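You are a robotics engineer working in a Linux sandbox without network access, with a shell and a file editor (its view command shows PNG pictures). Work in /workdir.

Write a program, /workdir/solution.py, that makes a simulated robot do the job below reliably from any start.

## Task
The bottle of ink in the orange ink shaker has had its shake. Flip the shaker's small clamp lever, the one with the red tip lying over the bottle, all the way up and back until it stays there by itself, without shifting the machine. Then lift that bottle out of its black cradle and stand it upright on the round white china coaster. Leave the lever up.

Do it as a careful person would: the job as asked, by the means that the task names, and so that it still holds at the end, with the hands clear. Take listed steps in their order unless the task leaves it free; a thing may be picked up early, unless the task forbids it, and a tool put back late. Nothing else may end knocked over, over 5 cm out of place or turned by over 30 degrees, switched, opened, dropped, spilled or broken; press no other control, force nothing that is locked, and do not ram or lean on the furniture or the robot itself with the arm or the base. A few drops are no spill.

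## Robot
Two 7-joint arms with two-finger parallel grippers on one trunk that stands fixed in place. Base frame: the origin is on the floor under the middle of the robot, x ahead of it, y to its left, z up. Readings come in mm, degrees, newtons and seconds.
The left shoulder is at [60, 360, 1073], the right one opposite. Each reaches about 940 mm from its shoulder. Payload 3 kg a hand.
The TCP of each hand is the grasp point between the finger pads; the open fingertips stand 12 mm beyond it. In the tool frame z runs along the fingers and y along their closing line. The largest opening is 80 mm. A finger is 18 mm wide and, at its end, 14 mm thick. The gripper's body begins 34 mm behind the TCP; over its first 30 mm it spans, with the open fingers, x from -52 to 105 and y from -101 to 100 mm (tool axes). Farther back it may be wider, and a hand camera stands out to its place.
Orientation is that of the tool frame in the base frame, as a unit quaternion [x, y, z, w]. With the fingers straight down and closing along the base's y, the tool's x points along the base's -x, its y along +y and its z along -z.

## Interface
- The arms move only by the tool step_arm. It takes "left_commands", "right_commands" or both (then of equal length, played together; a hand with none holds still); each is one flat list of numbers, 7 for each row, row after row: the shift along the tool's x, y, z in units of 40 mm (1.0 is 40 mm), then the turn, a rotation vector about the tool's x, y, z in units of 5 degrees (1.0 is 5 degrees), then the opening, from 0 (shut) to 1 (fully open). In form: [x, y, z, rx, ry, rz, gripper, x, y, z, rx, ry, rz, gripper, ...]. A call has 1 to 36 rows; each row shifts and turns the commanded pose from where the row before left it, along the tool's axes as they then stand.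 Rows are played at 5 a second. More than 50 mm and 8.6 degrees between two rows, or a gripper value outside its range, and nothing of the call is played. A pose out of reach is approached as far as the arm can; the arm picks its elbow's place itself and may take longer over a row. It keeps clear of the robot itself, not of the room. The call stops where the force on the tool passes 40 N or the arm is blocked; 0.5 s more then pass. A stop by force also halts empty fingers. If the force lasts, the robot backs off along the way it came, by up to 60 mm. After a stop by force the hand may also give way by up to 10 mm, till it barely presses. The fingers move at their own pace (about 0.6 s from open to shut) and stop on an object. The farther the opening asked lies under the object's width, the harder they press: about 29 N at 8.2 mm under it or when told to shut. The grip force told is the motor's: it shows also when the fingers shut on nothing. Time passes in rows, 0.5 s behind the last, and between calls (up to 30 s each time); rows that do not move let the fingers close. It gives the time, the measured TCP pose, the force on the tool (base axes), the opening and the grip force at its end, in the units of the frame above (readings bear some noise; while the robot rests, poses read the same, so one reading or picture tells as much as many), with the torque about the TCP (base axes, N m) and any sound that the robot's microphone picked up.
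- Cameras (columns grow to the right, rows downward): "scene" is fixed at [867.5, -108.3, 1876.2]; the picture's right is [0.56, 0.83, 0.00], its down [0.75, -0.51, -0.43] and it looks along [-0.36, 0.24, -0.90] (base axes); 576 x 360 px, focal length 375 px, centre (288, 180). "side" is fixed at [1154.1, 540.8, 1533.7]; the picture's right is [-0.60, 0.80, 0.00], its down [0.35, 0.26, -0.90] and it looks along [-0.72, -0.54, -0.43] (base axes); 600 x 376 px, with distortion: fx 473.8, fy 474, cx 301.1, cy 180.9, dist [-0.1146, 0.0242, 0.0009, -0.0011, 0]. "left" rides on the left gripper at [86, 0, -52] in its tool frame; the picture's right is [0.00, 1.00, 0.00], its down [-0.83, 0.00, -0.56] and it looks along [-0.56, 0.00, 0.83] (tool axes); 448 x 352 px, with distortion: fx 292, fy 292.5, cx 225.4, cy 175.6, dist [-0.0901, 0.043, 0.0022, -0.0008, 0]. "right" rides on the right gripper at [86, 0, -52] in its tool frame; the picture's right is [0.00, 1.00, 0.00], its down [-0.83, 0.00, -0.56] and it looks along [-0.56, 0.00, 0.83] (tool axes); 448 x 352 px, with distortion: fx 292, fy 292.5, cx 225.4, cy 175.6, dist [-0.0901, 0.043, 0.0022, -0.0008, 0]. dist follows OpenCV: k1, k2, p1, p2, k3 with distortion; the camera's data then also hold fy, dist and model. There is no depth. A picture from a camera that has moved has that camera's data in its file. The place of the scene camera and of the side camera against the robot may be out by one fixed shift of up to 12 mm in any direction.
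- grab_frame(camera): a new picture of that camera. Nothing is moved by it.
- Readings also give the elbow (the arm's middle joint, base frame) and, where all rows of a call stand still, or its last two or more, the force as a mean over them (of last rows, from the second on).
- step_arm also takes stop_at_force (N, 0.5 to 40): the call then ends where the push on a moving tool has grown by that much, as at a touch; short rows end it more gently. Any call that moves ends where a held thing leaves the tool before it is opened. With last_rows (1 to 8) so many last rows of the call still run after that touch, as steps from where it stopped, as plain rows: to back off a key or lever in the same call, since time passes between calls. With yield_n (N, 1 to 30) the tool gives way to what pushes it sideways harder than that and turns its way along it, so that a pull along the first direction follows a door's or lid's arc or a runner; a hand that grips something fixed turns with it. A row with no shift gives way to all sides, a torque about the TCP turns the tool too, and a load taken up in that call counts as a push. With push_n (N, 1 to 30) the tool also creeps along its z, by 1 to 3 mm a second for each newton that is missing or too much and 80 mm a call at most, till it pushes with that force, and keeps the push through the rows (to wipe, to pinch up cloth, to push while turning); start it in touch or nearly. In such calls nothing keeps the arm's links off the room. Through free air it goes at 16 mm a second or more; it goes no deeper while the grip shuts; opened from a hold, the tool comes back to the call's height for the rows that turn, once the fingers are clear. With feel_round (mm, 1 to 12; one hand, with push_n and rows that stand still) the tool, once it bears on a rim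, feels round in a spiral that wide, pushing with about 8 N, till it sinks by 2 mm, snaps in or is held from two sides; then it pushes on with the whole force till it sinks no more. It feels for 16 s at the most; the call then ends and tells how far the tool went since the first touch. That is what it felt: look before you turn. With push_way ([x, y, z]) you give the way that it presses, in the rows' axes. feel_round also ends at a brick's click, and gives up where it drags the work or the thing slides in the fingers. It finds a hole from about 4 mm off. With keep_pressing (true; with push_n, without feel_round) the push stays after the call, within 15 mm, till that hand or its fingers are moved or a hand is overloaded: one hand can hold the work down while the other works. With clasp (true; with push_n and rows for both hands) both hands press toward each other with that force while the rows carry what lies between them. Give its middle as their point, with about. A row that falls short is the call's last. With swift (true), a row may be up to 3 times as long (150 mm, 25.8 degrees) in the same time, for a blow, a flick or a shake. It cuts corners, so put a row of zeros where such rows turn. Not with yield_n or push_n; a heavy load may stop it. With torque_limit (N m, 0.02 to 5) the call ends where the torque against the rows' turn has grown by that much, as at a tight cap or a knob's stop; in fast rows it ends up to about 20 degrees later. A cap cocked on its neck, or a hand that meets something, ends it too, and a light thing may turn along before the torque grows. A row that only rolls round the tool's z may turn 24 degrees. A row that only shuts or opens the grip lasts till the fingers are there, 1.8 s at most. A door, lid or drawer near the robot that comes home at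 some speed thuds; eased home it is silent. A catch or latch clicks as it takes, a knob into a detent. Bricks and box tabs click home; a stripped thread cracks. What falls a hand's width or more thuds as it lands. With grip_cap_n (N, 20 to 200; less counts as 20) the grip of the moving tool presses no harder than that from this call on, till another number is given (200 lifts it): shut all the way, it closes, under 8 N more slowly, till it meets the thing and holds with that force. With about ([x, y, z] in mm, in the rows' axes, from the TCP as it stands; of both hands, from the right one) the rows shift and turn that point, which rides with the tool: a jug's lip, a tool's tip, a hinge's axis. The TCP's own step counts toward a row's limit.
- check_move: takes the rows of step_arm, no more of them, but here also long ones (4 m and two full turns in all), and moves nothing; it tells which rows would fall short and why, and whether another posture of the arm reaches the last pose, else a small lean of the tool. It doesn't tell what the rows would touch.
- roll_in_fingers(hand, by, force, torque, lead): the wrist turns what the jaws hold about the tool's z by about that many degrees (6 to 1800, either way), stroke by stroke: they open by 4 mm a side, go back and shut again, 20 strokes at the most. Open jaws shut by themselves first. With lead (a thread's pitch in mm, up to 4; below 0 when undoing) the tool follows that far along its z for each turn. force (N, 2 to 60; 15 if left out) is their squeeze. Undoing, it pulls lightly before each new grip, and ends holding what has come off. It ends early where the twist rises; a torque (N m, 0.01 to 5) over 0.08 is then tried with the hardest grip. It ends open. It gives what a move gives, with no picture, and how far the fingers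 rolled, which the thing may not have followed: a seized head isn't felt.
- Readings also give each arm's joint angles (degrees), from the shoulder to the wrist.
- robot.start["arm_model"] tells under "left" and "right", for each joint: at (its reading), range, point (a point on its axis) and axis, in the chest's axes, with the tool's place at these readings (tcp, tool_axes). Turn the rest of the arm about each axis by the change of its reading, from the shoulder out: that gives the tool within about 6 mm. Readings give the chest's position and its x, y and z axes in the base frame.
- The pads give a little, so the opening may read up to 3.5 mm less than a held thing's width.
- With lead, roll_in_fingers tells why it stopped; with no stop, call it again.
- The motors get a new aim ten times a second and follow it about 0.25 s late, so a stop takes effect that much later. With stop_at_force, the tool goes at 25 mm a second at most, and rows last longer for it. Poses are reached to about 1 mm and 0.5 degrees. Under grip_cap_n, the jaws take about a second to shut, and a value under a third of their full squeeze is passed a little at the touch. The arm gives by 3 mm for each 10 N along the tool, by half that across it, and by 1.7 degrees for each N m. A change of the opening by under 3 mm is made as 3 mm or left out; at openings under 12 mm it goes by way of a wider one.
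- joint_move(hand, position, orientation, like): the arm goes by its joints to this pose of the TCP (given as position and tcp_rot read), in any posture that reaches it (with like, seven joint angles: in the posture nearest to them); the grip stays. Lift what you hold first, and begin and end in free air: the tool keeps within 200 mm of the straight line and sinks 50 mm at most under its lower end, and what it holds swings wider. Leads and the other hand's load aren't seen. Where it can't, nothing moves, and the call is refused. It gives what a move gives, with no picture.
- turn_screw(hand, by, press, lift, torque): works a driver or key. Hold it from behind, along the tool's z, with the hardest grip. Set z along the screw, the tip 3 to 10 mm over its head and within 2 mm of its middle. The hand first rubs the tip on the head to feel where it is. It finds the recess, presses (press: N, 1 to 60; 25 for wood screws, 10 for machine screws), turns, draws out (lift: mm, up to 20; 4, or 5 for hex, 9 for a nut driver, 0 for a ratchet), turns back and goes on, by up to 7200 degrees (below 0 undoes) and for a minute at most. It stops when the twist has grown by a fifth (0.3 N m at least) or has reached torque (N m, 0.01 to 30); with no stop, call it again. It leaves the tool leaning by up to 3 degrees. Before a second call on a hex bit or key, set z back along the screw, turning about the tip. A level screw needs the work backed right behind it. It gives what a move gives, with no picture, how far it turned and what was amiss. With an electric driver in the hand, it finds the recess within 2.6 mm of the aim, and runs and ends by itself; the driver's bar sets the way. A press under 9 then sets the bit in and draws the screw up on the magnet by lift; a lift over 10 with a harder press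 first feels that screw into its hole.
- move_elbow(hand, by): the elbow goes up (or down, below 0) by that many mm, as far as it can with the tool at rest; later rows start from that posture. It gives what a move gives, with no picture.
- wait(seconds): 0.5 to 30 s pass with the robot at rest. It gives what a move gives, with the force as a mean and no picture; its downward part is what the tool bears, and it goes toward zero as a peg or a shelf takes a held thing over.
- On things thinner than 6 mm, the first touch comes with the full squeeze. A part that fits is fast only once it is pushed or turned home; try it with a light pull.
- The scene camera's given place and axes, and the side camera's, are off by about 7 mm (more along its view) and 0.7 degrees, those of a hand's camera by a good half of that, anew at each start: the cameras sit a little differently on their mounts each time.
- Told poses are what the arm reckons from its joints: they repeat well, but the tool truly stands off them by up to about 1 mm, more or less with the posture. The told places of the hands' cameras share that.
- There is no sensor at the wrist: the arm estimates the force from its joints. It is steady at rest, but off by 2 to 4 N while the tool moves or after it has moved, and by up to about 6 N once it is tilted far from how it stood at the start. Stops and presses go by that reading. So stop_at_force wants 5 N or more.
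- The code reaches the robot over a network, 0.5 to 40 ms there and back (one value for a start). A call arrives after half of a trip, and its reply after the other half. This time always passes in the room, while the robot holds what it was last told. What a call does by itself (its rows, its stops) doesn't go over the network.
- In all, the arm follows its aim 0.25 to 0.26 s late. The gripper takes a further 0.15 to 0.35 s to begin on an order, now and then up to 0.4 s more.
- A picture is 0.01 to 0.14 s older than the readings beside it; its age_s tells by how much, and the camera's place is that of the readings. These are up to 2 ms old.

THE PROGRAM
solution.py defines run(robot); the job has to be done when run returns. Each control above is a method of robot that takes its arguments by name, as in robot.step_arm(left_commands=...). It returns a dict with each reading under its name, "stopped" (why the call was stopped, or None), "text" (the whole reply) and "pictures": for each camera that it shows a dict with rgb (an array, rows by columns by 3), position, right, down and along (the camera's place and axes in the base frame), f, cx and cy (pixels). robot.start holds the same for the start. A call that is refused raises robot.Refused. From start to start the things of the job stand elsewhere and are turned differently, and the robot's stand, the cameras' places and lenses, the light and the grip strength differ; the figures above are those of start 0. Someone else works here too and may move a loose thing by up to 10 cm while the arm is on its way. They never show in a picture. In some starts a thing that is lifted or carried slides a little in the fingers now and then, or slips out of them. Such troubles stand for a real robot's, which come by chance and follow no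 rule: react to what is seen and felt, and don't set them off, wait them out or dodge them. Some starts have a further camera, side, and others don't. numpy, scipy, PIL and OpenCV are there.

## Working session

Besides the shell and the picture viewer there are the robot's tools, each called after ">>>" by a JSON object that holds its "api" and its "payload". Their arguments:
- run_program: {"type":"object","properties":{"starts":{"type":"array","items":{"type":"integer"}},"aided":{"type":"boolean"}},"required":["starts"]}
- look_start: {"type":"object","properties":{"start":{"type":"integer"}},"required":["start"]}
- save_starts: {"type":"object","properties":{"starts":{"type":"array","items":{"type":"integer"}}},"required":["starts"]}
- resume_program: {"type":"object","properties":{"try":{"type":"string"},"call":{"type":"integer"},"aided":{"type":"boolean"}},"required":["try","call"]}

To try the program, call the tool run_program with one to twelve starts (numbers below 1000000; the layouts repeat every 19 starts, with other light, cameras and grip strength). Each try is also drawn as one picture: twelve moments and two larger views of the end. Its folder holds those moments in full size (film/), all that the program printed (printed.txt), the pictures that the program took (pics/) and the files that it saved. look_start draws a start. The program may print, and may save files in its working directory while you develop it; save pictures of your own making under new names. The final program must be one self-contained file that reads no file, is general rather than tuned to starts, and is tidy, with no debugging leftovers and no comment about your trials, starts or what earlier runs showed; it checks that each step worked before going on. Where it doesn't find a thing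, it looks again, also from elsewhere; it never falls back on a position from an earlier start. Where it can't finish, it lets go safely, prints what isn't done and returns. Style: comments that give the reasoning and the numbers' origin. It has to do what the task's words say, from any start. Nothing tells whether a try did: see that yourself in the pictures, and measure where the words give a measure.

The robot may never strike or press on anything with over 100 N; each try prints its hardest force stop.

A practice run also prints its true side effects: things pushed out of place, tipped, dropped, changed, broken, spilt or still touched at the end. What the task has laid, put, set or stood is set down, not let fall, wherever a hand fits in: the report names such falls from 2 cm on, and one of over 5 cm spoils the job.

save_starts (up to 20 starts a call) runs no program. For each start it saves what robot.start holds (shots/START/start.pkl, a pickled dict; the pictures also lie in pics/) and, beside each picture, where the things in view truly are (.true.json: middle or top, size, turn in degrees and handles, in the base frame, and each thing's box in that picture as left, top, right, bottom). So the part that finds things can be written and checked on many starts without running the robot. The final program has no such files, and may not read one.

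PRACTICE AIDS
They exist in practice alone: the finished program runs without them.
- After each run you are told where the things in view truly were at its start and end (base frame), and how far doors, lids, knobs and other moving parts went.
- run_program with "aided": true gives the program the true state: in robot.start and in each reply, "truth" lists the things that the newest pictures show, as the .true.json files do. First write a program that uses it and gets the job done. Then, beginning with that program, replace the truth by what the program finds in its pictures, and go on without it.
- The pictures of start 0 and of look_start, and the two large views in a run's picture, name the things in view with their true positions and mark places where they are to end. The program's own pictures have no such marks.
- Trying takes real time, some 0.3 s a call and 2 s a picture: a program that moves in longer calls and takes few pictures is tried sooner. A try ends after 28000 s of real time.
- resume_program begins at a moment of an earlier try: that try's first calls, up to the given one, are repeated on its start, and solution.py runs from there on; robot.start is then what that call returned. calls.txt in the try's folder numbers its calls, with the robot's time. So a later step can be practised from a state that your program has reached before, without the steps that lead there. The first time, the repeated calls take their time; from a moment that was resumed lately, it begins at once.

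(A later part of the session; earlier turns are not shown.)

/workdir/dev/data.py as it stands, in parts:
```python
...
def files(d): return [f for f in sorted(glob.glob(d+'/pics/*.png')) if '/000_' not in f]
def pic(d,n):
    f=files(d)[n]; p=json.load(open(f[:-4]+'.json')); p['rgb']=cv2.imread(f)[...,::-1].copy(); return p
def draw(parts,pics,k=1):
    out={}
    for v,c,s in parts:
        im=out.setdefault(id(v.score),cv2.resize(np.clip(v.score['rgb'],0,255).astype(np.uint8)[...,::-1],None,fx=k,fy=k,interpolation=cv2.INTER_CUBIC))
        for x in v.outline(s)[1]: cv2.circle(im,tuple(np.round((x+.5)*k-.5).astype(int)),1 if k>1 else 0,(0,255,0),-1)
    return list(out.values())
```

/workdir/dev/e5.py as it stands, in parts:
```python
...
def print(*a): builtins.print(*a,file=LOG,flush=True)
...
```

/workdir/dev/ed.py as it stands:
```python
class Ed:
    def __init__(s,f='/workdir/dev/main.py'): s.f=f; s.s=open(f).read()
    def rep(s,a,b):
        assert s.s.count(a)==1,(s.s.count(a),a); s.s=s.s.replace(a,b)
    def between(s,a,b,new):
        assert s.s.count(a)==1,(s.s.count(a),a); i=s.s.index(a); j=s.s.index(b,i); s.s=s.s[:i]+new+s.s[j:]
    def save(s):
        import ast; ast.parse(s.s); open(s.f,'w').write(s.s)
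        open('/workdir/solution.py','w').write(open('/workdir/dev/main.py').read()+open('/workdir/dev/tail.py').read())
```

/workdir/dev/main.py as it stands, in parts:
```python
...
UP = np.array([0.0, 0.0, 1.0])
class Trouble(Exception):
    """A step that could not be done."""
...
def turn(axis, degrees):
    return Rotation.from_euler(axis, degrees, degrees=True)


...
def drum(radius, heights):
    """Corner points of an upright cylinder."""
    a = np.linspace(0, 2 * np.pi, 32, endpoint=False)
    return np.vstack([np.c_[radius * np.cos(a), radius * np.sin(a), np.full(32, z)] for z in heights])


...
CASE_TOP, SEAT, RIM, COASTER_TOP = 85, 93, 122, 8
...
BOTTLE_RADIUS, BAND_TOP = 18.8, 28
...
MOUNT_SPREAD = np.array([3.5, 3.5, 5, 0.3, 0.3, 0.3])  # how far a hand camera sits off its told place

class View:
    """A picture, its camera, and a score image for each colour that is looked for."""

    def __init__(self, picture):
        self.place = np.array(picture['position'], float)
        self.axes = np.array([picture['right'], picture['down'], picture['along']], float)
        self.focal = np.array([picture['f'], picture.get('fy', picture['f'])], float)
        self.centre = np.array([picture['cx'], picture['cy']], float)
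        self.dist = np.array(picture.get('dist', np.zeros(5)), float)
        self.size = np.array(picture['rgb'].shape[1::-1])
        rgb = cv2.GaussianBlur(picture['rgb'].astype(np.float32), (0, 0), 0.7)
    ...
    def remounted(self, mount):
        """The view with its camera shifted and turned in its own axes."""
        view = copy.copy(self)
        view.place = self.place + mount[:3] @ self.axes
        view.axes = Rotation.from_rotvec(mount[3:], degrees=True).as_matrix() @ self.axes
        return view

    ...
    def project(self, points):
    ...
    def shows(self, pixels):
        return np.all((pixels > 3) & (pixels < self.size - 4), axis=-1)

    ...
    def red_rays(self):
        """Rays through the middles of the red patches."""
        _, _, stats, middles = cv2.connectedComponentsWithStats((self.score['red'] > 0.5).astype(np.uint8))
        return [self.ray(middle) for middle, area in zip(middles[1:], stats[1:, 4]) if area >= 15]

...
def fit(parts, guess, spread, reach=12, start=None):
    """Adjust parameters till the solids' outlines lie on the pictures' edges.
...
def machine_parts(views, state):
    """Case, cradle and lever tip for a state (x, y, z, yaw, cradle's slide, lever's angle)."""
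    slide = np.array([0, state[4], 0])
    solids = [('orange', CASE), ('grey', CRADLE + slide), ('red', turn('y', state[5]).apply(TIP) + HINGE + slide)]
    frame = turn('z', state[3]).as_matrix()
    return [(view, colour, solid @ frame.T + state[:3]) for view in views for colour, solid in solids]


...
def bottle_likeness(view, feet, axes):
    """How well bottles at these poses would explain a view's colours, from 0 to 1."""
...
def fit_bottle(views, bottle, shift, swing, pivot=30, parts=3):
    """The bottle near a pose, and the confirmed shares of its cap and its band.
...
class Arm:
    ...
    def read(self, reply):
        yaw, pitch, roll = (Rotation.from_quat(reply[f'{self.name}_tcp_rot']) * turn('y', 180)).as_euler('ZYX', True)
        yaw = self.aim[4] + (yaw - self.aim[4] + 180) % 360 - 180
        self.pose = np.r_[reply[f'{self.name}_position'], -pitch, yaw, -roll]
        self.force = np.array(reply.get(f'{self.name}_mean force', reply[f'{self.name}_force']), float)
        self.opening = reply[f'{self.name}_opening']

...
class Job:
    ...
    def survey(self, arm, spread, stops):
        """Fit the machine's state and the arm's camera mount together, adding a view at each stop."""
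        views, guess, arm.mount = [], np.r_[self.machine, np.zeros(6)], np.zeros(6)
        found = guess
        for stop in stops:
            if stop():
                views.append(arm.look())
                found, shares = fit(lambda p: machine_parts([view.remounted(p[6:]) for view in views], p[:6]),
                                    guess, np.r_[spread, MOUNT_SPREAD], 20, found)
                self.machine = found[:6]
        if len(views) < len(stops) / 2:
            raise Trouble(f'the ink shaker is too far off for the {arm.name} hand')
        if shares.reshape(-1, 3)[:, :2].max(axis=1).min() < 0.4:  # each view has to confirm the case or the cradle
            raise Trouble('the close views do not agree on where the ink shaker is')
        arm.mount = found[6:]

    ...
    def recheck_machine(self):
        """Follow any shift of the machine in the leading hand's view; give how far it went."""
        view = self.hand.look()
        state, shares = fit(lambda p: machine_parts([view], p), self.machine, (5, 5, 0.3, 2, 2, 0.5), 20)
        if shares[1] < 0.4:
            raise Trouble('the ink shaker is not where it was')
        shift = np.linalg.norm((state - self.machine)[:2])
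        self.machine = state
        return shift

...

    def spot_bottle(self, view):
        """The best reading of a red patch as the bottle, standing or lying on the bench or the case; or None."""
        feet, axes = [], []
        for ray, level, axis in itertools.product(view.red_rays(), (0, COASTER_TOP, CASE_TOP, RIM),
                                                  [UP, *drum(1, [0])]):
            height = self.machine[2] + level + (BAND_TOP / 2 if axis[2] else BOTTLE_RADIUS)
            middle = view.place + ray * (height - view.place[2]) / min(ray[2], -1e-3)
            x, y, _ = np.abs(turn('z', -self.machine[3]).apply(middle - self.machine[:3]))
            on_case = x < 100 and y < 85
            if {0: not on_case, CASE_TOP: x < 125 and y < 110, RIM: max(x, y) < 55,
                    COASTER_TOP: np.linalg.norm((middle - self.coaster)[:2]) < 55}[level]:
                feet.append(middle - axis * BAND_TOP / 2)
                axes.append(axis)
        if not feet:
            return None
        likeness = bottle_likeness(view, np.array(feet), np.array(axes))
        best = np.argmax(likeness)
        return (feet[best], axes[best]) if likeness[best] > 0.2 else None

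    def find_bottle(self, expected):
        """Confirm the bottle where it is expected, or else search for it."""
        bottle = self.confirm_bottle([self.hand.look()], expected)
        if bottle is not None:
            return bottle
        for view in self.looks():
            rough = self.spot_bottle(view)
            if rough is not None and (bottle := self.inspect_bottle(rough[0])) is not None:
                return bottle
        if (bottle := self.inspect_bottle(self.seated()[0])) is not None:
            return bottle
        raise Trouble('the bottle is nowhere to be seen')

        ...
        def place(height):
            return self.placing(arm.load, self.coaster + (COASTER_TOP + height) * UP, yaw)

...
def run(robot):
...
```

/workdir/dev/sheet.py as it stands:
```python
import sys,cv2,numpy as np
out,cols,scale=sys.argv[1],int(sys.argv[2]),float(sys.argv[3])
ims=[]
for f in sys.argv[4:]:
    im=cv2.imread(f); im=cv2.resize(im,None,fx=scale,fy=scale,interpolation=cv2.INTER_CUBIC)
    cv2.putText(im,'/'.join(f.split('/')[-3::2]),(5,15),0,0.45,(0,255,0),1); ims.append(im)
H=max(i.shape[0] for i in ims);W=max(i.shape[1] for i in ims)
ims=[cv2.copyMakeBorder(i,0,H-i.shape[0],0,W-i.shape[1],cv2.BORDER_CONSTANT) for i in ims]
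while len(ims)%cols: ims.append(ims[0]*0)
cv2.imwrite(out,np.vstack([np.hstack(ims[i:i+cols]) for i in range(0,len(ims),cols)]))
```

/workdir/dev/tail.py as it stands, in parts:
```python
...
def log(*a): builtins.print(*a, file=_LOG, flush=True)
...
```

```bash
cd /workdir && head -24 runs/015_start2001/log.txt | cut -c1-220; ls runs/015_start2001/pics | grep png | paste -sd' '; echo; grep -B3 -A42 DROPPED runs/015_start2002/log.txt | cut -c1-170; echo;  grep -B4 -A6 DROPPED runs/015_start2003/log.txt | cut -c1-220
```

```text
cwd /workdir/runs/015_start2001
mode drop 0.7
1    pic scene
2    pic side
3    pic left
4    pic right
  > spot_machine [740.28 134.81 875.34  -0.42  -0.17   3.08] 
6 t4.0 r 14 [ 429.9 -400.1 1279.7] F [0.7 0.4 1.5] o 80.0 B [ 736.  130. 1014.] t0 L-2.5   
8 t7.1 l 13 [ 644.7  135.5 1282.4] F [ 1.2  1.1 -0.2] o 80.0 B [ 736.  130. 1014.] t0 L-2.5   
9    pic left
11 t11.1 l 17 [ 690.7  207.3 1140.1] F [ 2.1 -0.1  0.9] o 80.0 B [ 736.  130. 1014.] t0 L-2.5   
12    pic left
14 t15.5 l 19 [ 628.7   81.5 1129.4] F [ 2.   0.9 -0.3] o 80.0 B [ 736.  130. 1014.] t0 L-2.5   
15    pic left
17 t19.4 l 15 [ 637.8  154.1 1084.7] F [2.5 0.8 0.8] o 80.0 B [ 736.  130. 1014.] t0 L-2.5   
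18    pic left
20 t24.3 l 21 [ 429.5  399.4 1280.1] F [ 2.3 -1.1  0. ] o 80.0 B [ 736.  130. 1014.] t0 L-2.5   
21    pic scene
22    pic side
23    pic left
24    pic right
  > spot_machine [742.02 135.27 875.69  -0.66   0.     2.17] 
26 t28.7 l 17 [ 646.4  135.7 1283. ] F [ 0.7  0.8 -0.7] o 80.0 B [ 736.  130. 1014.] t0 L-2.5   
27    pic left
000_left.png 000_right.png 000_scene.png 000_side.png 001_scene.png 002_side.png 003_left.png 004_right.png 010_left.png 013_left.png 017_left.png 020_left.png 024_scene.png 025_side.png 026_left.png 027_right.png 030_left.png 034_left.png 037_left.png 041_left.png 044_scene.png 045_side.png 046_left.png 047_right.png 050_left.png 054_left.png 057_left.png 061_left.png

71 t92.0 l 17 [ 630.7  -80.8 1098.1] F [ 1.3  1.4 -1.5] o 36.3 B [ 0.3 -0.2 -9.1] t0 L-100.0   
72 t93.2 l 1 [ 630.3  -81.2 1098.3] F [ 1.3  1.5 -1.8] o 50.4 B [631. -79. 929.] t0 L-100.0   ['heard: thud']
73 t94.7 l 1 [ 630.3  -81.2 1098.3] F [ 1.4  1.6 -1.5] o 0.0 B [631. -79. 929.] t0 L-100.0   
DROPPED
74 t96.2 l 2 [ 630.3  -81.2 1098.3] F [ 1.4  1.6 -1.5] o 69.9 B [631. -79. 929.] t0 L-100.0   
  > deliver ([ 737.02  129.77 1049.29], [-0. -0.  1.]) 
75    pic left
  > fit_bottle (([ 737.02  129.77 1049.29], [-0. -0.  1.]), [0. 0.]) 
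76    pic left
  > spot_bottle None 
77    pic right
  > spot_bottle None 
78    pic scene
  > spot_bottle ([814.98 110.79 986.59], [1. 0. 0.]) 
80 t99.7 l 14 [ 734.7  137.4 1222.1] F [ 1.1  0.3 -0.2] o 69.9 B [631. -79. 929.] t0 L-100.0   
81    pic left
83 t102.8 l 13 [ 681.5   58.5 1193.5] F [ 0.2  1.2 -0.2] o 69.9 B [631. -79. 929.] t0 L-100.0   
84    pic left
  > spot_bottle ([1332.7   -23.79  901.59], [-0. -1.  0.]) 
  > spot_bottle None 
  > fit_bottle (([1319.14  -26.91  900.87], [ 0.22 -0.98  0.01]), [0.19 0.09]) 
  > fit_bottle (([736.8  128.29 975.8 ], [-0. -0.  1.]), [0.03]) 
85    pic side
  > spot_bottle None 
87 t107.1 l 18 [ 449.6  300.6 1330.8] F [ 0.7  0.2 -0.6] o 69.9 B [631. -79. 929.] t0 L-100.0   
88    pic left
  > spot_bottle ([619.07 -56.94 901.59], [ 0.56 -0.83  0.  ]) 
90 t109.3 l 8 [ 429.8  401.  1280.6] F [ 1.1  0.2 -0.9] o 69.9 B [631. -79. 929.] t0 L-100.0   
92 t113.5 r 18 [ 545.6  -96.8 1137.4] F [ 0.  -0.1  0.3] o 0.0 B [631. -79. 929.] t0 L-100.0   
93    pic right
95 t116.6 r 13 [ 567.9 -189.  1107.4] F [-1.3  0.8  0.7] o 0.0 B [631. -79. 929.] t0 L-100.0   
96    pic right
  > spot_bottle None 
  > spot_bottle None 
  > fit_bottle (([736.61 129.94 975.79], [-0.  0.  1.]), [0.06]) 
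98 t120.6 l 17 [ 519.4   80.3 1330.8] F [ 0.5 -0.3 -0.4] o 69.9 B [631. -79. 929.] t0 L-100.0   
99    pic left
  > spot_bottle None 
101 t123.4 l 11 [ 620.2  250.3 1330.7] F [0.9 0.7 0.1] o 69.9 B [631. -79. 929.] t0 L-100.0   
102    pic left
  > spot_bottle None 
104 t126.9 l 15 [ 519.8  520.6 1330.5] F [ 1.2  1.  -0.3] o 69.9 B [631. -79. 929.] t0 L-100.0   
105    pic left
  > spot_bottle None 
107 t129.9 l 12 [ 429.4  399.9 1280.7] F [ 0.2 -0.2 -0.4] o 69.9 B [631. -79. 929.] t0 L-100.0   
109 t134.1 r 18 [ 450.1 -300.9 1328.8] F [-0.3  0.2 -0. ] o 0.0 B [631. -79. 929.] t0 L-100.0   

  > plan_placing [615.08 -84.18 936.67  35.29 -38.59   0.  ] 
69 t92.4 l 22 [ 614.6  -82.8 1005.1] F [-0.6 -1.5 -2. ] o 36.6 B [-0.6 -0.2 -8.1] t0 L-100.0   
70 t93.5 l 1 [ 614.7  -82.6 1005.2] F [ 0.1 -2.2 -1.6] o 49.8 B [ 368. -105.  561.] t89 L-100.0   
71 t94.8 l 1 [ 614.7  -82.6 1005.2] F [ 0.1 -2.4 -1.3] o 0.0 B [-14280.  16754. -59964.] t30 L-100.0   ['heard: crash']
DROPPED
72 t96.3 l 5 [ 614.3  -82.7 1095.2] F [ 0.4 -1.7 -2.3] o 69.9 B [-14280.  16754. -59964.] t30 L-100.0   
  > deliver ([ 737.01  183.9  1046.86], [ 0.   -0.02  1.  ]) 
73    pic left
  > fit_bottle (([ 737.01  183.9  1046.86], [ 0.   -0.02  1.  ]), [0. 0.]) 
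74    pic left
  > spot_bottle None 
```

```bash
cd /workdir && python3 dev/sheet.py v/a1.png 4 0.7 $(ls runs/015_start2001/pics/*.png | sed -n 5,12p)
```

```text
(no output)
```

View /workdir/v/a1.png

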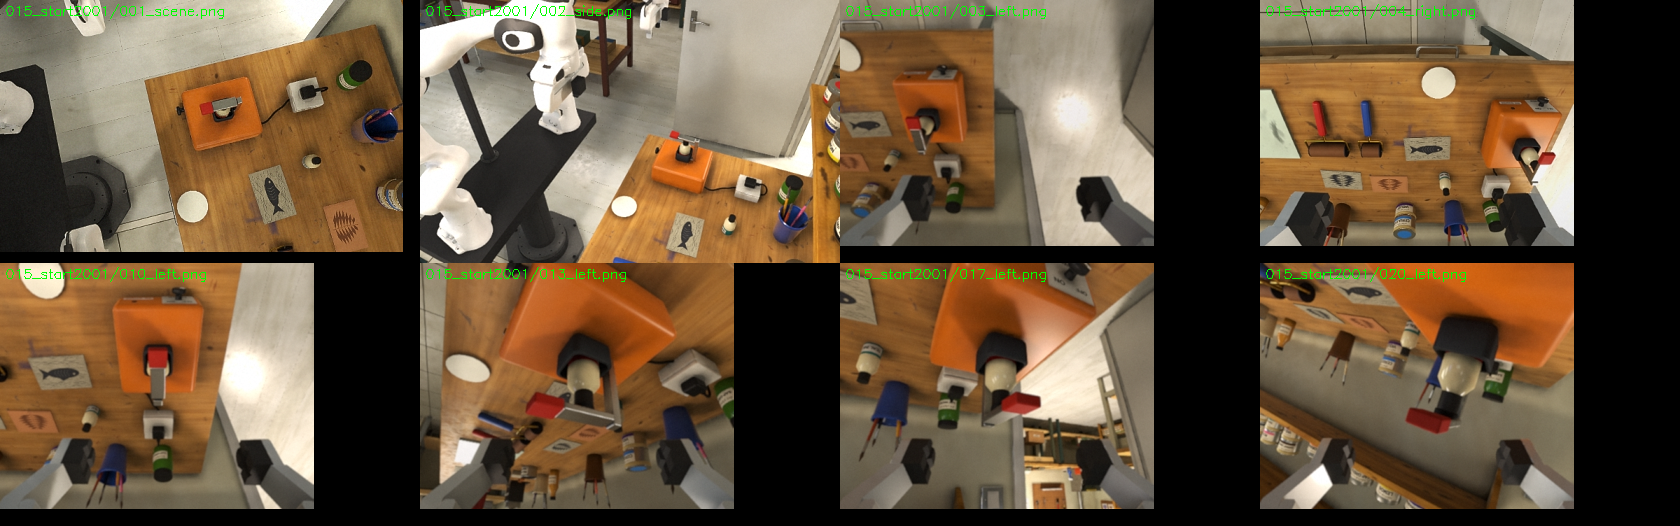

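```bash
cd /workdir && cat dev/data.py && cat > /tmp/t1.py <<'EOF'
import sys; sys.path.insert(0,'dev')
from data import *
np.set_printoptions(precision=2,suppress=True,linewidth=200)
import json,glob
def load(f):
    j=json.load(open(f[:-4]+'.json')); j['rgb']=cv2.imread(f)[:,:,::-1].copy(); return View(j)
d='runs/015_start2001/pics/'
V=[load(d+n+'_left.png') for n in ('010','013','017','020')]
guess=np.r_[740.28,134.81,875.34,-0.42,-0.17,3.08,np.zeros(6)]; found=guess
for n in range(1,5):
    parts=lambda p: machine_parts([v.remounted(p[6:]) for v in V[:n]],p[:6])
    found,sh=fit(parts,guess,np.r_[15,15,15,3,2,3,MOUNT_SPREAD],20,found); print(found,sh)
P=parts(found)
cv2.imwrite('v/a2.png',np.vstack([np.hstack([draw(P[3*i:3*i+3],None,2) for i in r]) for r in ((0,1),(2,3))]))
EOF
python3 /tmp/t1.py
```

```text
import sys,pickle,glob,json,os; sys.path.insert(0,'dev')
from main import *
np.set_printoptions(precision=2,suppress=True,linewidth=200)
def files(d): return [f for f in sorted(glob.glob(d+'/pics/*.png')) if '/000_' not in f]
def pic(d,n):
    f=files(d)[n]; p=json.load(open(f[:-4]+'.json')); p['rgb']=cv2.imread(f)[...,::-1].copy(); return p
def draw(parts,pics,k=1):
    out={}
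    for v,c,s in parts:
        im=out.setdefault(id(v.score),cv2.resize(np.clip(v.score['rgb'],0,255).astype(np.uint8)[...,::-1],None,fx=k,fy=k,interpolation=cv2.INTER_CUBIC))
        for x in v.outline(s)[1]: cv2.circle(im,tuple(np.round((x+.5)*k-.5).astype(int)),1 if k>1 else 0,(0,255,0),-1)
    return list(out.values())
[742.09 134.69 868.24  -0.16  -0.31   3.27   0.01   0.14  -0.77   0.02   0.03   0.02] [0.7  0.71 0.71]
[736.91 126.76 874.76  -0.47  -0.36   2.76  -5.44  -1.24  -7.73   0.05   0.34   0.16] [0.68 0.74 0.71 0.68 0.61 1.  ]
[737.53 129.19 879.74  -0.33  -0.22   2.56  -4.17   0.89 -11.94   0.2    0.19   0.23] [0.69 0.7  0.7  0.67 0.56 1.   0.28 0.3  0.95]
[737.49 129.33 879.27  -0.21  -0.12   2.37  -4.38  -0.02 -11.72   0.26   0.14   0.27] [0.7  0.69 0.69 0.6  0.57 1.   0.28 0.34 0.95 0.35 0.45 0.88]libpng warning: Invalid image width in IHDR
libpng warning: Image width exceeds user limit in IHDR
libpng warning: Invalid image height in IHDR
libpng warning: Image height exceeds user limit in IHDR
libpng error: Invalid IHDR data
```

```bash
cd /workdir && sed -i 's/^cv2.imwrite.*$/ims=draw(P,None,2); cv2.imwrite("v\/a2.png",np.vstack([np.hstack(ims[:2]),np.hstack(ims[2:])]))/' /tmp/t1.py && python3 /tmp/t1.py >/dev/null
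```

```text
(no output)
```

View /workdir/v/a2.png

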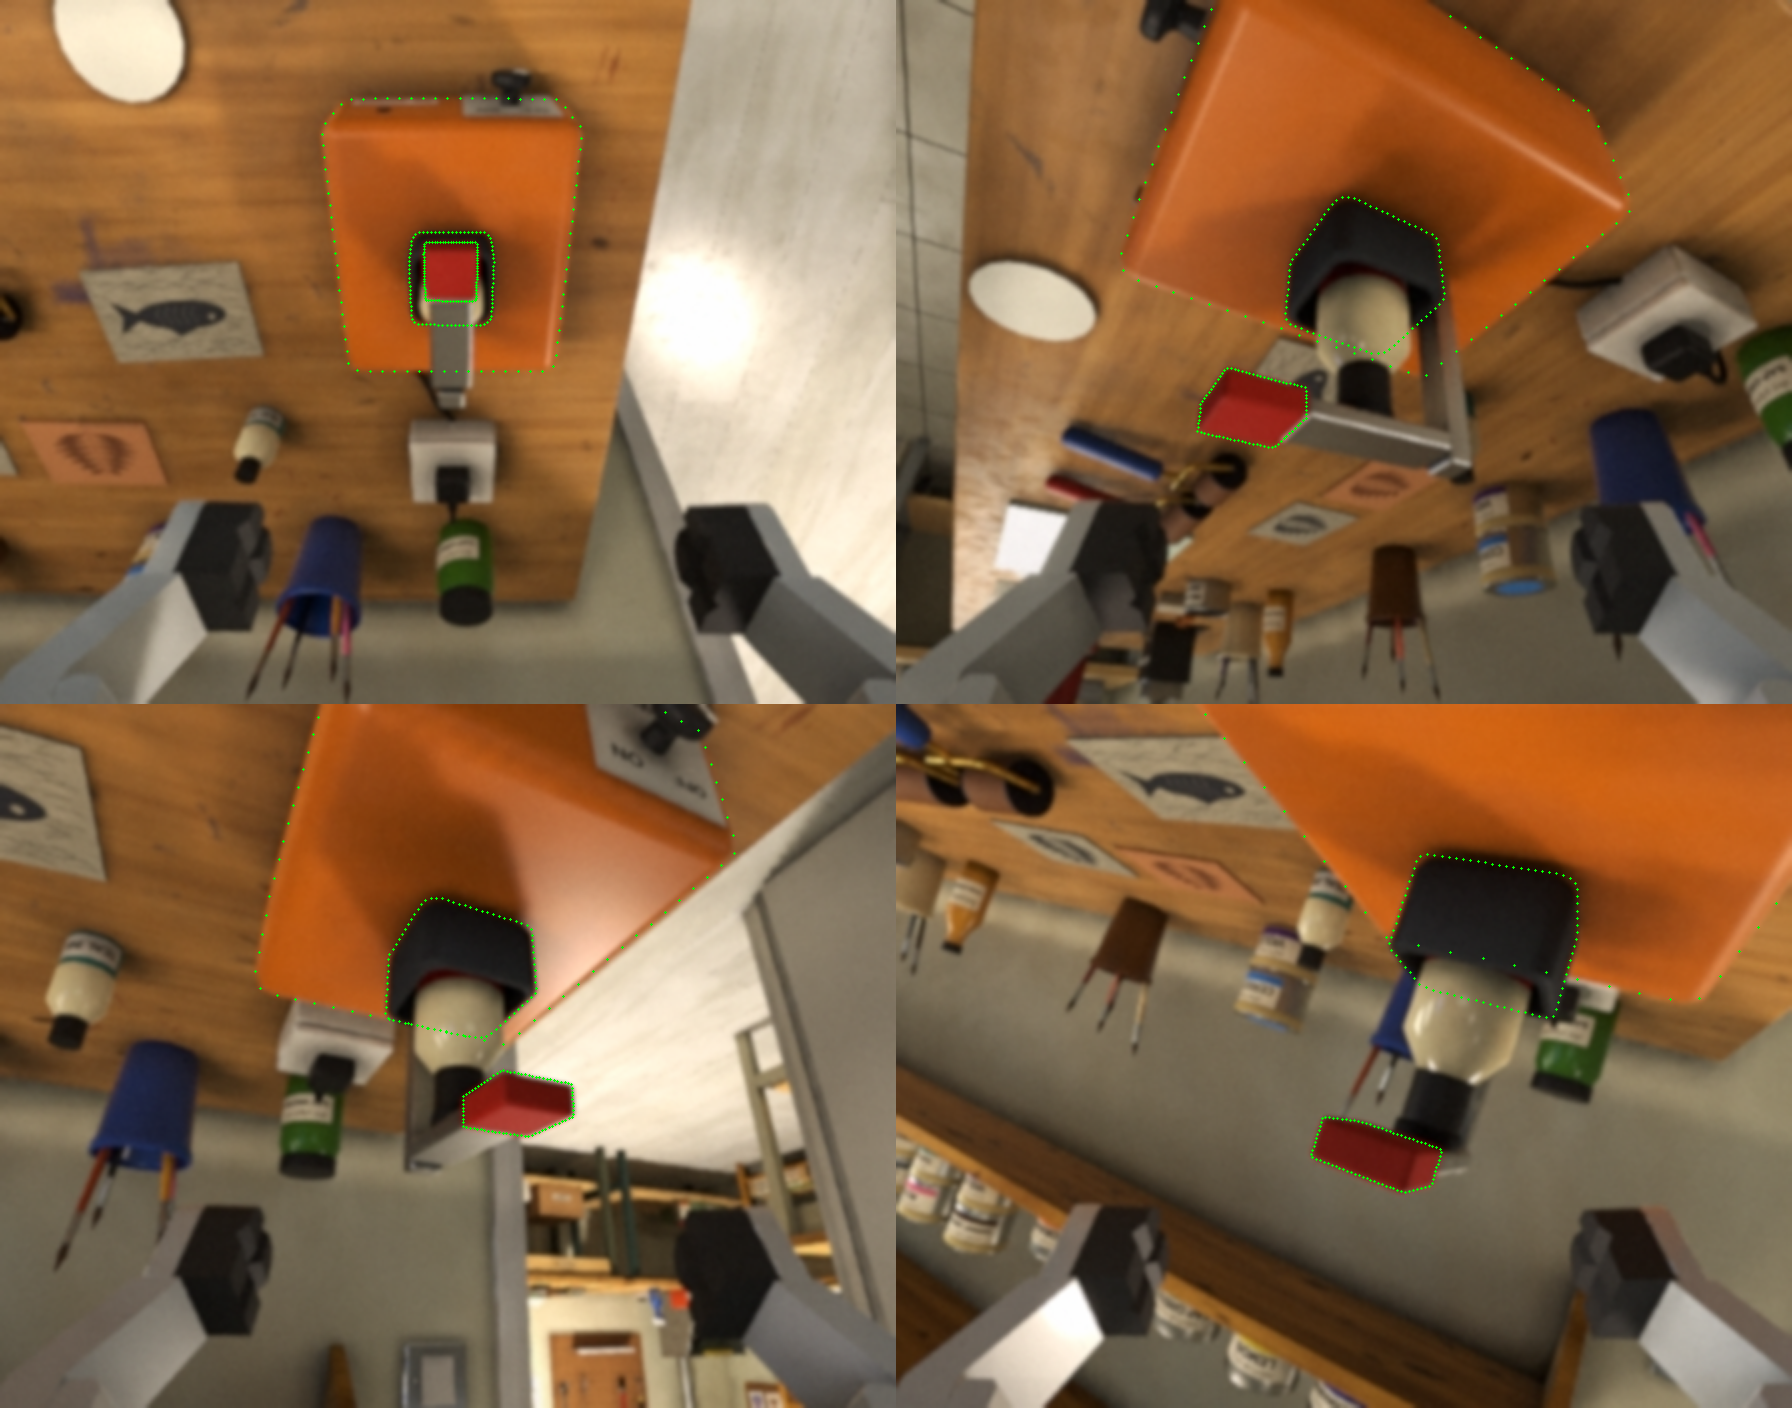

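```bash
cd /workdir && grep -A60 DROPPED runs/015_start2000/log.txt | grep -v "pic " | cut -c1-170 | head -64; python3 - <<'EOF'
import sys; sys.path.insert(0,'dev')
from data import *
import subprocess
f=files('runs/015_start2002'); n=[l for l in open('runs/015_start2002/log.txt') if ' pic ' in l]
idx={int(l.split()[0]):i for i,l in enumerate(n)}
sel=[f[idx[k]] for k in (76,77,78,85,88,93,96,99)]; print(sel)
subprocess.run(['python3','dev/sheet.py','v/a3.png','4','0.8']+sel)
EOF
```

```text
DROPPED
74 t93.2 l 2 [ 720.6   34.8 1095.7] F [-0.2 -1.3 -1.3] o 70.6 B [722. -17. 899.] t90 L-100.0   
  > deliver ([ 734.32  129.51 1048.86], [0.02 0.   1.  ]) 
  > fit_bottle (([ 734.32  129.51 1048.86], [0.02 0.   1.  ]), [0. 0.]) 
  > spot_bottle None 
  > spot_bottle None 
  > spot_bottle ([798.14 187.65 984.83], [-0.83 -0.56  0.  ]) 
80 t96.2 l 12 [ 715.1  206.2 1221.3] F [-0.3 -0.7 -0.8] o 70.6 B [722. -17. 899.] t90 L-100.0   
83 t99.3 l 13 [ 670.6  122.  1191.4] F [ 1.3 -0.3 -0.3] o 70.6 B [722. -17. 899.] t90 L-100.0   
  > spot_bottle ([719.77  11.28 899.83], [-0. -1.  0.]) 
  > spot_bottle None 
  > fit_bottle (([715.86   8.23 899.83], [ 0.07 -1.   -0.  ]), [0.23 0.06]) 
  > fit_bottle (([735.67 124.8  974.03], [ 0. -0.  1.]), [0.15]) 
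  > spot_bottle None 
87 t103.2 l 16 [ 449.   298.7 1330.9] F [ 0.8  0.  -0.8] o 70.6 B [722. -17. 899.] t90 L-100.0   
  > spot_bottle None 
90 t106.3 l 13 [ 518.8   78.7 1330.2] F [ 0.4 -0.4  0.4] o 70.6 B [722. -17. 899.] t90 L-100.0   
  > spot_bottle ([719.68  24.29 899.83], [-0. -1.  0.]) 
93 t109.5 l 13 [ 644.3   61.6 1135.6] F [ 0.1 -1.2 -0.2] o 70.6 B [722. -17. 899.] t90 L-100.0   
96 t112.6 l 13 [ 580.7   -8.  1106.5] F [ 0.7 -0.7 -0.4] o 70.6 B [722. -17. 899.] t90 L-100.0   
  > spot_bottle ([736.49  18.89 899.83], [-0.2  -0.98  0.  ]) 
  > spot_bottle ([722.75  27.79 899.83], [-0. -1.  0.]) 
  > fit_bottle (([722.19  24.62 899.26], [-0.02 -1.    0.02]), [0.76 0.41]) 
  > find_bottle ([722.19  24.62 899.26], [-0.02 -1.    0.02]) 
  > fit_coaster ([ 685.99 -188.38  881.04], 1.00) 
99    check left hand would fall short: row 6, 7, 8, 9, 10, 11 (row 6: the arm is stretched; short by 4.0 mm and 7.0 degrees; another posture of the arm reaches the last 
100    check left hand would fall short: row 3, 4, 5 (row 3: the arm is stretched; short by 33.0 mm and 16.0 degrees; another posture of the arm reaches the last pose)
101    check left hand would fall short: row 4, 5, 6, 7, 8, 12, 13, 14 (row 4: joint 7 at its end (1 is at the shoulder); short by 7.0 mm and 19.0 degrees; another postur
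103 t117.6 l 22 [ 429.1  399.6 1281.3] F [ 0.  -0.7 -0.7] o 70.6 B [722. -17. 899.] t90 L-100.0   
105    check right hand would fall short: row 12, 13 (row 12: joint 5 at its end (1 is at the shoulder); short by 26.0 mm and 0.0 degrees; no clear posture reaches the la
  > plan_placing [ 684.   -188.57  929.07  -70.    185.33    0.  ] 
  > plan [721.33 -15.37 901.94  19.03  88.77   0.  ] 
108 t124.3 r 27 [ 720.9  -51.7 1005.3] F [ 0.8 -2.1  2.4] o 70.6 B [722. -17. 899.] t90 L-100.0   
  > fit_bottle (([721.17  24.35 901.22], [-0.   -1.    0.01]), [0.95 0.34]) 
110 t125.6 r 4 [721.1 -32.1 950.9] F [-0.4 -1.2  1.1] o 70.6 B [722. -17. 899.] t90 L-100.0   
111 t128.5 r 12 [721.3 -16.4 903.2] F [ 1.  -4.1  2.2] o 70.6 B [722. -17. 899.] t90 L-100.0   
112 t130.1 r 1 [721.4 -16.4 903.1] F [ 1.2 -4.1  2.2] o 37.2 B [ 0.6 -0.6 -4.1] t90 L-100.0   
113 t135.8 r 26 [ 721.2  -17.2 1096.7] F [-0.2 -1.7 -1.3] o 37.2 B [ 0.8 -0.8 -4.7] t90 L-100.0   
  > fit_bottle (([ 720.95   22.87 1094.87], [-0. -1.  0.]), [0.78 0.  ]) 
  > fit_bottle (([ 720.96   22.83 1094.88], [-0. -1.  0.]), [0.78 0.  ]) 
  > check_hold True ([-37.25   1.09  14.86], [ 0.94 -0.02 -0.33])
  > take True 
115    check right hand would fall short: row 8, 9 (row 8: joint 5 at its end (1 is at the shoulder); short by 32.0 mm and 0.0 degrees; no clear posture reaches the last 
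  > plan_placing [ 684.14 -187.46  929.1   -70.75  185.33    0.  ] 
117 t143.2 r 34 [ 685.5 -189.1 1096.2] F [ 1.1 -0.3  0.2] o 37.2 B [ 4.5  0.1 -0.2] t1 L-100.0   
  > fit_bottle (([ 687.33 -189.33 1056.15], [-0.03  0.03  1.  ]), [0.91 0.  ]) 
['runs/015_start2002/pics/089_left.png', 'runs/015_start2002/pics/090_right.png', 'runs/015_start2002/pics/091_scene.png', 'runs/015_start2002/pics/099_side.png', 'runs/015_start2002/pics/102_left.png', 'runs/015_start2002/pics/108_right.png', 'runs/015_start2002/pics/112_right.png', 'runs/015_start2002/pics/115_left.png']
```

View /workdir/v/a3.png

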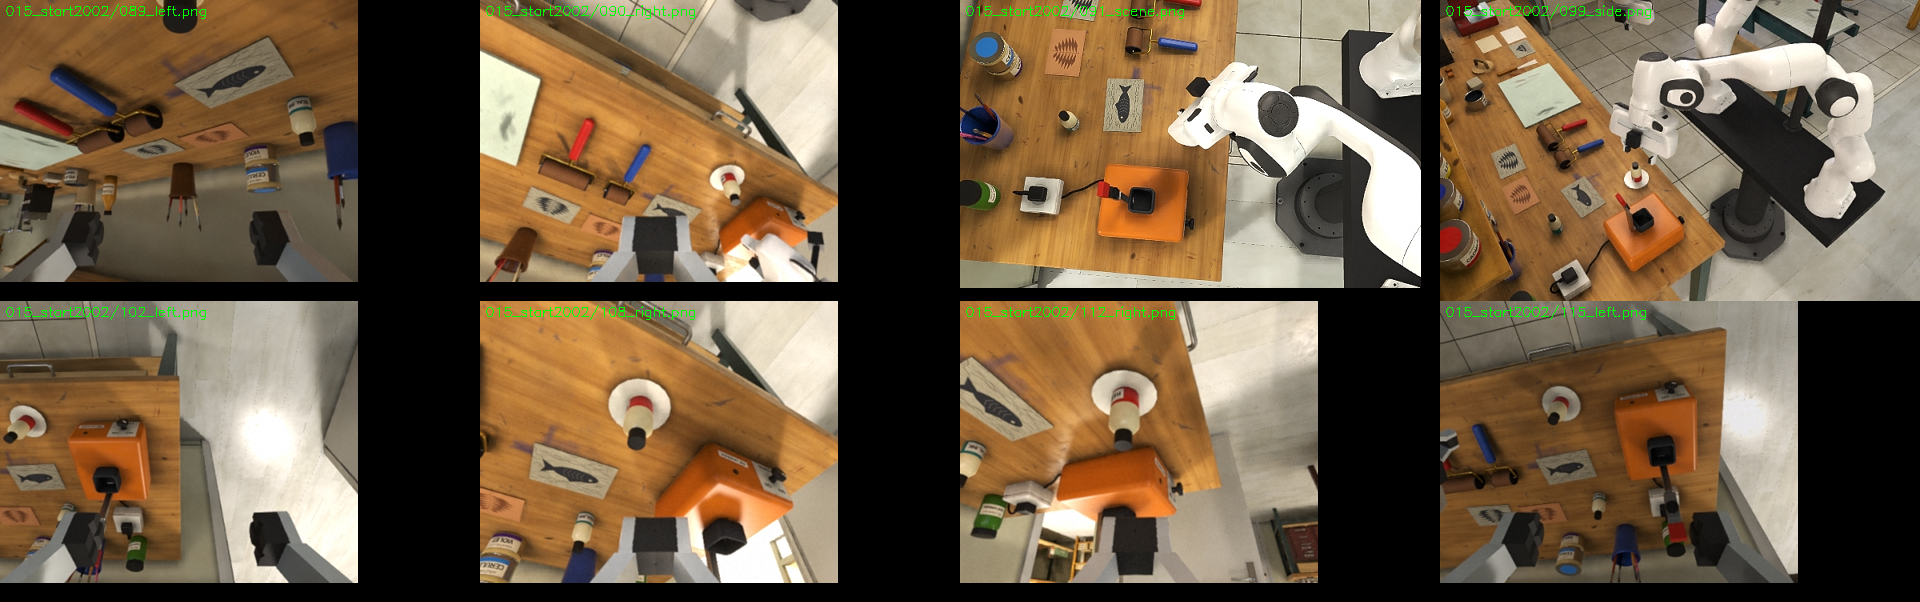

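```bash
cd /workdir && cat > /tmp/e4.py <<'EOF'
import sys; sys.path.insert(0,'dev')
from ed import Ed
e=Ed()
e.between("        if shares.reshape(-1, 3)[:, :2].max","        arm.mount = found[6:]","""        if shares.reshape(-1, 3).sum(axis=1).min() < AGREED:
            raise Trouble('the close views do not agree on where the ink shaker is')
""")
e.rep("        if shares[1] < 0.4:\n","        if shares.sum() < AGREED:\n")
e.rep("""

class View:""","""
AGREED = 0.55  # the machine's three shares in one view add up to about 1.8, and to under 0.4 if it isn't there


class View:""")
e.between("    def spot_bottle(self, view):","    def find_bottle(self, expected):",'''    def spot_bottle(self, view):
        """The best reading of a red patch as the bottle, standing or lying on the bench or the case; or None."""
        best, bottle = 0.25, None
        nudges = np.array(list(itertools.product(range(-24, 25, 4), range(-24, 25, 4), [0])))
        for ray, level, axis in itertools.product(view.red_rays(), (0, COASTER_TOP, CASE_TOP, RIM),
                                                  [UP, *drum(1, [0])]):
            height = self.machine[2] + level + (BAND_TOP / 2 if axis[2] else BOTTLE_RADIUS)
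            middle = view.place + ray * (height - view.place[2]) / min(ray[2], -1e-3)
            x, y, _ = np.abs(turn('z', -self.machine[3]).apply(middle - self.machine[:3]))
            supported = {0: x > 100 or y > 85, CASE_TOP: x < 125 and y < 110, RIM: max(x, y) < 55,
                         COASTER_TOP: np.linalg.norm((middle - self.coaster)[:2]) < 45}[level]
            if supported:  # the patch is on the bottle's skin, up to a radius off its axis
                feet = middle + nudges - axis * BAND_TOP / 2
                likeness = bottle_likeness(view, feet, np.broadcast_to(axis, feet.shape))
                if likeness.max() > best:
                    best, bottle = likeness.max(), (feet[np.argmax(likeness)], axis)
        return bottle

''')
e.save()
EOF
python3 /tmp/e4.py; cat > dev/t_spot.py <<'EOF'
import sys,re,time; sys.path.insert(0,'dev')
from data import *
import main
class J(Job):
    def __init__(s): pass
def nums(t): return np.array([float(x) for x in re.findall(r'-?\d+\.?\d*',t)])
rec=[]
_bl=main.bottle_likeness
def bl(*a):
    r=_bl(*a); rec.append(r.max()); return r
main.bottle_likeness=bl
for d,limit in [(a.split(':')[0],int(a.split(':')[1])) for a in sys.argv[1:]]:
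    L=open(d+'/log.txt').read().split('\n'); j=J(); k=-1; on=False; sv=[]; mounts={}; cnt=0
    for i,l in enumerate(L):
        if '> survey' in l and len(sv)<2:
            v=nums(l); j.machine=np.r_[v[:5],100]; mounts[['left','right'][len(sv)]]=v[6:12]; sv.append(1)
        if 'fit_coaster' in l and not on and nums(l)[-1]>0.75: j.coaster=nums(l)[:3]
        if 'DROPPED' in l: on=True
        if ' B [' in l and ' o ' in l and not 10<float(l.split(' o ')[1].split()[0])<45: B=nums(l.split(' B ')[1])
        if ' pic ' in l:
            k+=1
            if on and cnt<limit:
                cnt+=1; cam=l.split()[-1]; v=View(pic(d,k)).remounted(mounts.get(cam,np.zeros(6)))
                rec.clear(); t=time.time(); b=j.spot_bottle(v); t=time.time()-t
                px=v.project(B[:3]); o='%s %s %s in view %d best %.2f %.1fs'%(d[-4:],l.split()[0],cam,v.shows(px),max(rec+[0]),t)
                if b is not None:
                    f,(c,r)=fit_bottle([v],b,(10,10,2),(3,3,15))
                    o+=' err %s axis %s -> %s cap %.2f band %.2f'%((b[0]+41*b[1]-B[:3]).round(),b[1],(f[0]+41*f[1]-B[:3]).round(),c,r)
                print(o)
EOF
python3 dev/t_spot.py runs/015_start2002:22 runs/015_start2000:12 runs/015_start2003:14
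```

```text
2002 75 left in view 0 best 0.22 0.0s
2002 76 left in view 0 best 0.22 0.0s
2002 77 right in view 1 best 0.44 0.2s err [ 8.  6. -5.] axis [0. 0. 1.] -> [ 6.  5. -5.] cap 0.57 band 0.31
2002 78 scene in view 1 best 0.37 0.2s err [238. 188. -27.] axis [1. 0. 0.] -> [246. 185. -27.] cap 0.28 band 0.41
2002 81 left in view 1 best 0.36 0.2s err [679.  20. -27.] axis [-0.38 -0.92  0.  ] -> [676.  22. -27.] cap 0.28 band 0.30
2002 84 left in view 0 best 0.00 0.0s
2002 85 side in view 1 best 0.31 0.3s err [-14. -22. -27.] axis [-0.56 -0.83  0.  ] -> [-14. -20. -27.] cap 0.47 band 0.11
2002 88 left in view 1 best 0.53 0.1s err [ 6. -5. -5.] axis [0. 0. 1.] -> [ 7. -7. -5.] cap 1.00 band 0.44
2002 93 right in view 1 best 0.44 0.1s err [ 7.  3. -5.] axis [0. 0. 1.] -> [ 7.  2. -4.] cap 1.00 band 0.39
2002 96 right in view 1 best 0.44 0.1s err [ 4.  7. -5.] axis [0. 0. 1.] -> [ 5.  6. -5.] cap 0.68 band 0.35
2002 99 left in view 1 best 0.30 0.2s err [525. 269. -27.] axis [0.56 0.83 0.  ] -> [524. 269. -27.] cap 0.25 band 0.20
2002 102 left in view 1 best 0.39 0.2s err [ 108. -368.  -27.] axis [1. 0. 0.] -> [ 113. -365.  -27.] cap 0.28 band 0.15
2002 105 left in view 0 best 0.00 0.0s
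2002 110 right in view 1 best 0.32 0.2s err [703. 121. -27.] axis [-0.2  -0.98  0.  ] -> [694. 122. -28.] cap 0.64 band 0.20
2002 129 right in view 1 best 0.15 0.1s
2002 132 right in view 1 best 0.33 0.2s err [655. 122. -27.] axis [-0. -1.  0.] -> [655. 123. -27.] cap 0.57 band 0.45
2002 135 right in view 0 best 0.21 0.1s
2002 140 left in view 1 best 0.61 0.1s err [ 5. -7. -5.] axis [0. 0. 1.] -> [ 3. -7. -5.] cap 1.00 band 0.41
2002 143 left in view 0 best 0.00 0.0s
2002 146 scene in view 1 best 0.37 0.2s err [161. 192.  58.] axis [-1.  0.  0.] -> [165. 194.  58.] cap 0.17 band 0.42
2002 147 side in view 1 best 0.31 0.3s err [-14. -22. -27.] axis [-0.56 -0.83  0.  ] -> [-14. -21. -27.] cap 0.47 band 0.14
2002 148 left in view 1 best 0.38 0.1s err [ 21.   1. -27.] axis [1. 0. 0.] -> [ 28.  -7. -27.] cap 0.36 band 0.26
2000 75 left in view 0 best 0.00 0.0s
2000 76 left in view 0 best 0.00 0.0s
2000 77 right in view 1 best 0.61 0.1s err [2. 4. 1.] axis [-0. -1.  0.] -> [-0.  2.  1.] cap 0.85 band 0.38
2000 78 scene in view 1 best 0.53 0.2s err [ 38. 182.  86.] axis [-0.83 -0.56  0.  ] -> [ 38. 184.  86.] cap 0.19 band 0.35
2000 81 left in view 1 best 0.53 0.2s err [-2. -1.  1.] axis [-0. -1.  0.] -> [-4. -1.  1.] cap 0.56 band 0.12
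2000 84 left in view 0 best 0.28 0.1s err [679. -35.   1.] axis [-0.2  -0.98  0.  ] -> [665. -29.  -1.] cap 0.26 band 0.17
2000 85 side in view 1 best 0.44 0.2s err [-3.  6.  1.] axis [-0. -1.  0.] -> [-0.  5.  1.] cap 0.90 band 0.26
2000 88 left in view 1 best 0.38 0.1s err [ 8. -7.  1.] axis [-0.2  -0.98  0.  ] -> [ 2. -0.  0.] cap 0.54 band 0.10
2000 91 left in view 1 best 0.77 0.2s err [-2.  0.  1.] axis [-0. -1.  0.] -> [-1. -3.  1.] cap 0.64 band 0.40
2000 94 left in view 1 best 0.77 0.2s err [-2. -2.  1.] axis [-0. -1.  0.] -> [-1.  1.  1.] cap 0.59 band 0.33
2000 97 left in view 1 best 0.77 0.0s err [ 1. -0.  1.] axis [-0. -1.  0.] -> [-1.  1.  1.] cap 0.93 band 0.51
2000 98 left in view 1 best 0.77 0.0s err [ 1. -0.  1.] axis [-0. -1.  0.] -> [-1.  1.  1.] cap 0.90 band 0.53
2003 73 left in view 0 best 0.22 0.1s
2003 74 left in view 0 best 0.22 0.1s
2003 75 right in view 0 best 0.17 0.1s
2003 76 scene in view 1 best 0.51 0.1s err [ 15042. -16554.  60947.] axis [-0.98 -0.2   0.  ] -> [ 15046. -16556.  60947.] cap 0.28 band 0.41
2003 79 left in view 0 best 0.36 0.1s err [ 15593. -16780.  60862.] axis [-0.83 -0.56  0.  ] -> [ 15591. -16774.  60862.] cap 0.59 band 0.21
2003 82 left in view 0 best 0.25 0.1s
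2003 83 side in view 0 best 0.23 0.2s
2003 86 left in view 0 best 0.12 0.0s
2003 89 left in view 0 best 0.28 0.0s err [ 15011. -17173.  60862.] axis [-0. -1.  0.] -> [ 15015. -17168.  60862.] cap 0.10 band 0.21
2003 92 left in view 0 best 0.33 0.1s err [ 14987. -17165.  60862.] axis [1. 0. 0.] -> [ 14978. -17169.  60862.] cap 0.30 band 0.24
2003 95 left in view 0 best 0.00 0.0s
2003 100 right in view 0 best 0.31 0.1s err [ 15609. -16652.  60862.] axis [ 0.2  -0.98  0.  ] -> [ 15611. -16649.  60863.] cap 0.51 band 0.44
2003 103 right in view 0 best 0.25 0.1s
2003 106 right in view 0 best 0.32 0.1s err [ 15005. -17179.  60862.] axis [-0.2  -0.98  0.  ] -> [ 15009. -17183.  60862.] cap 0.00 band 0.20
```

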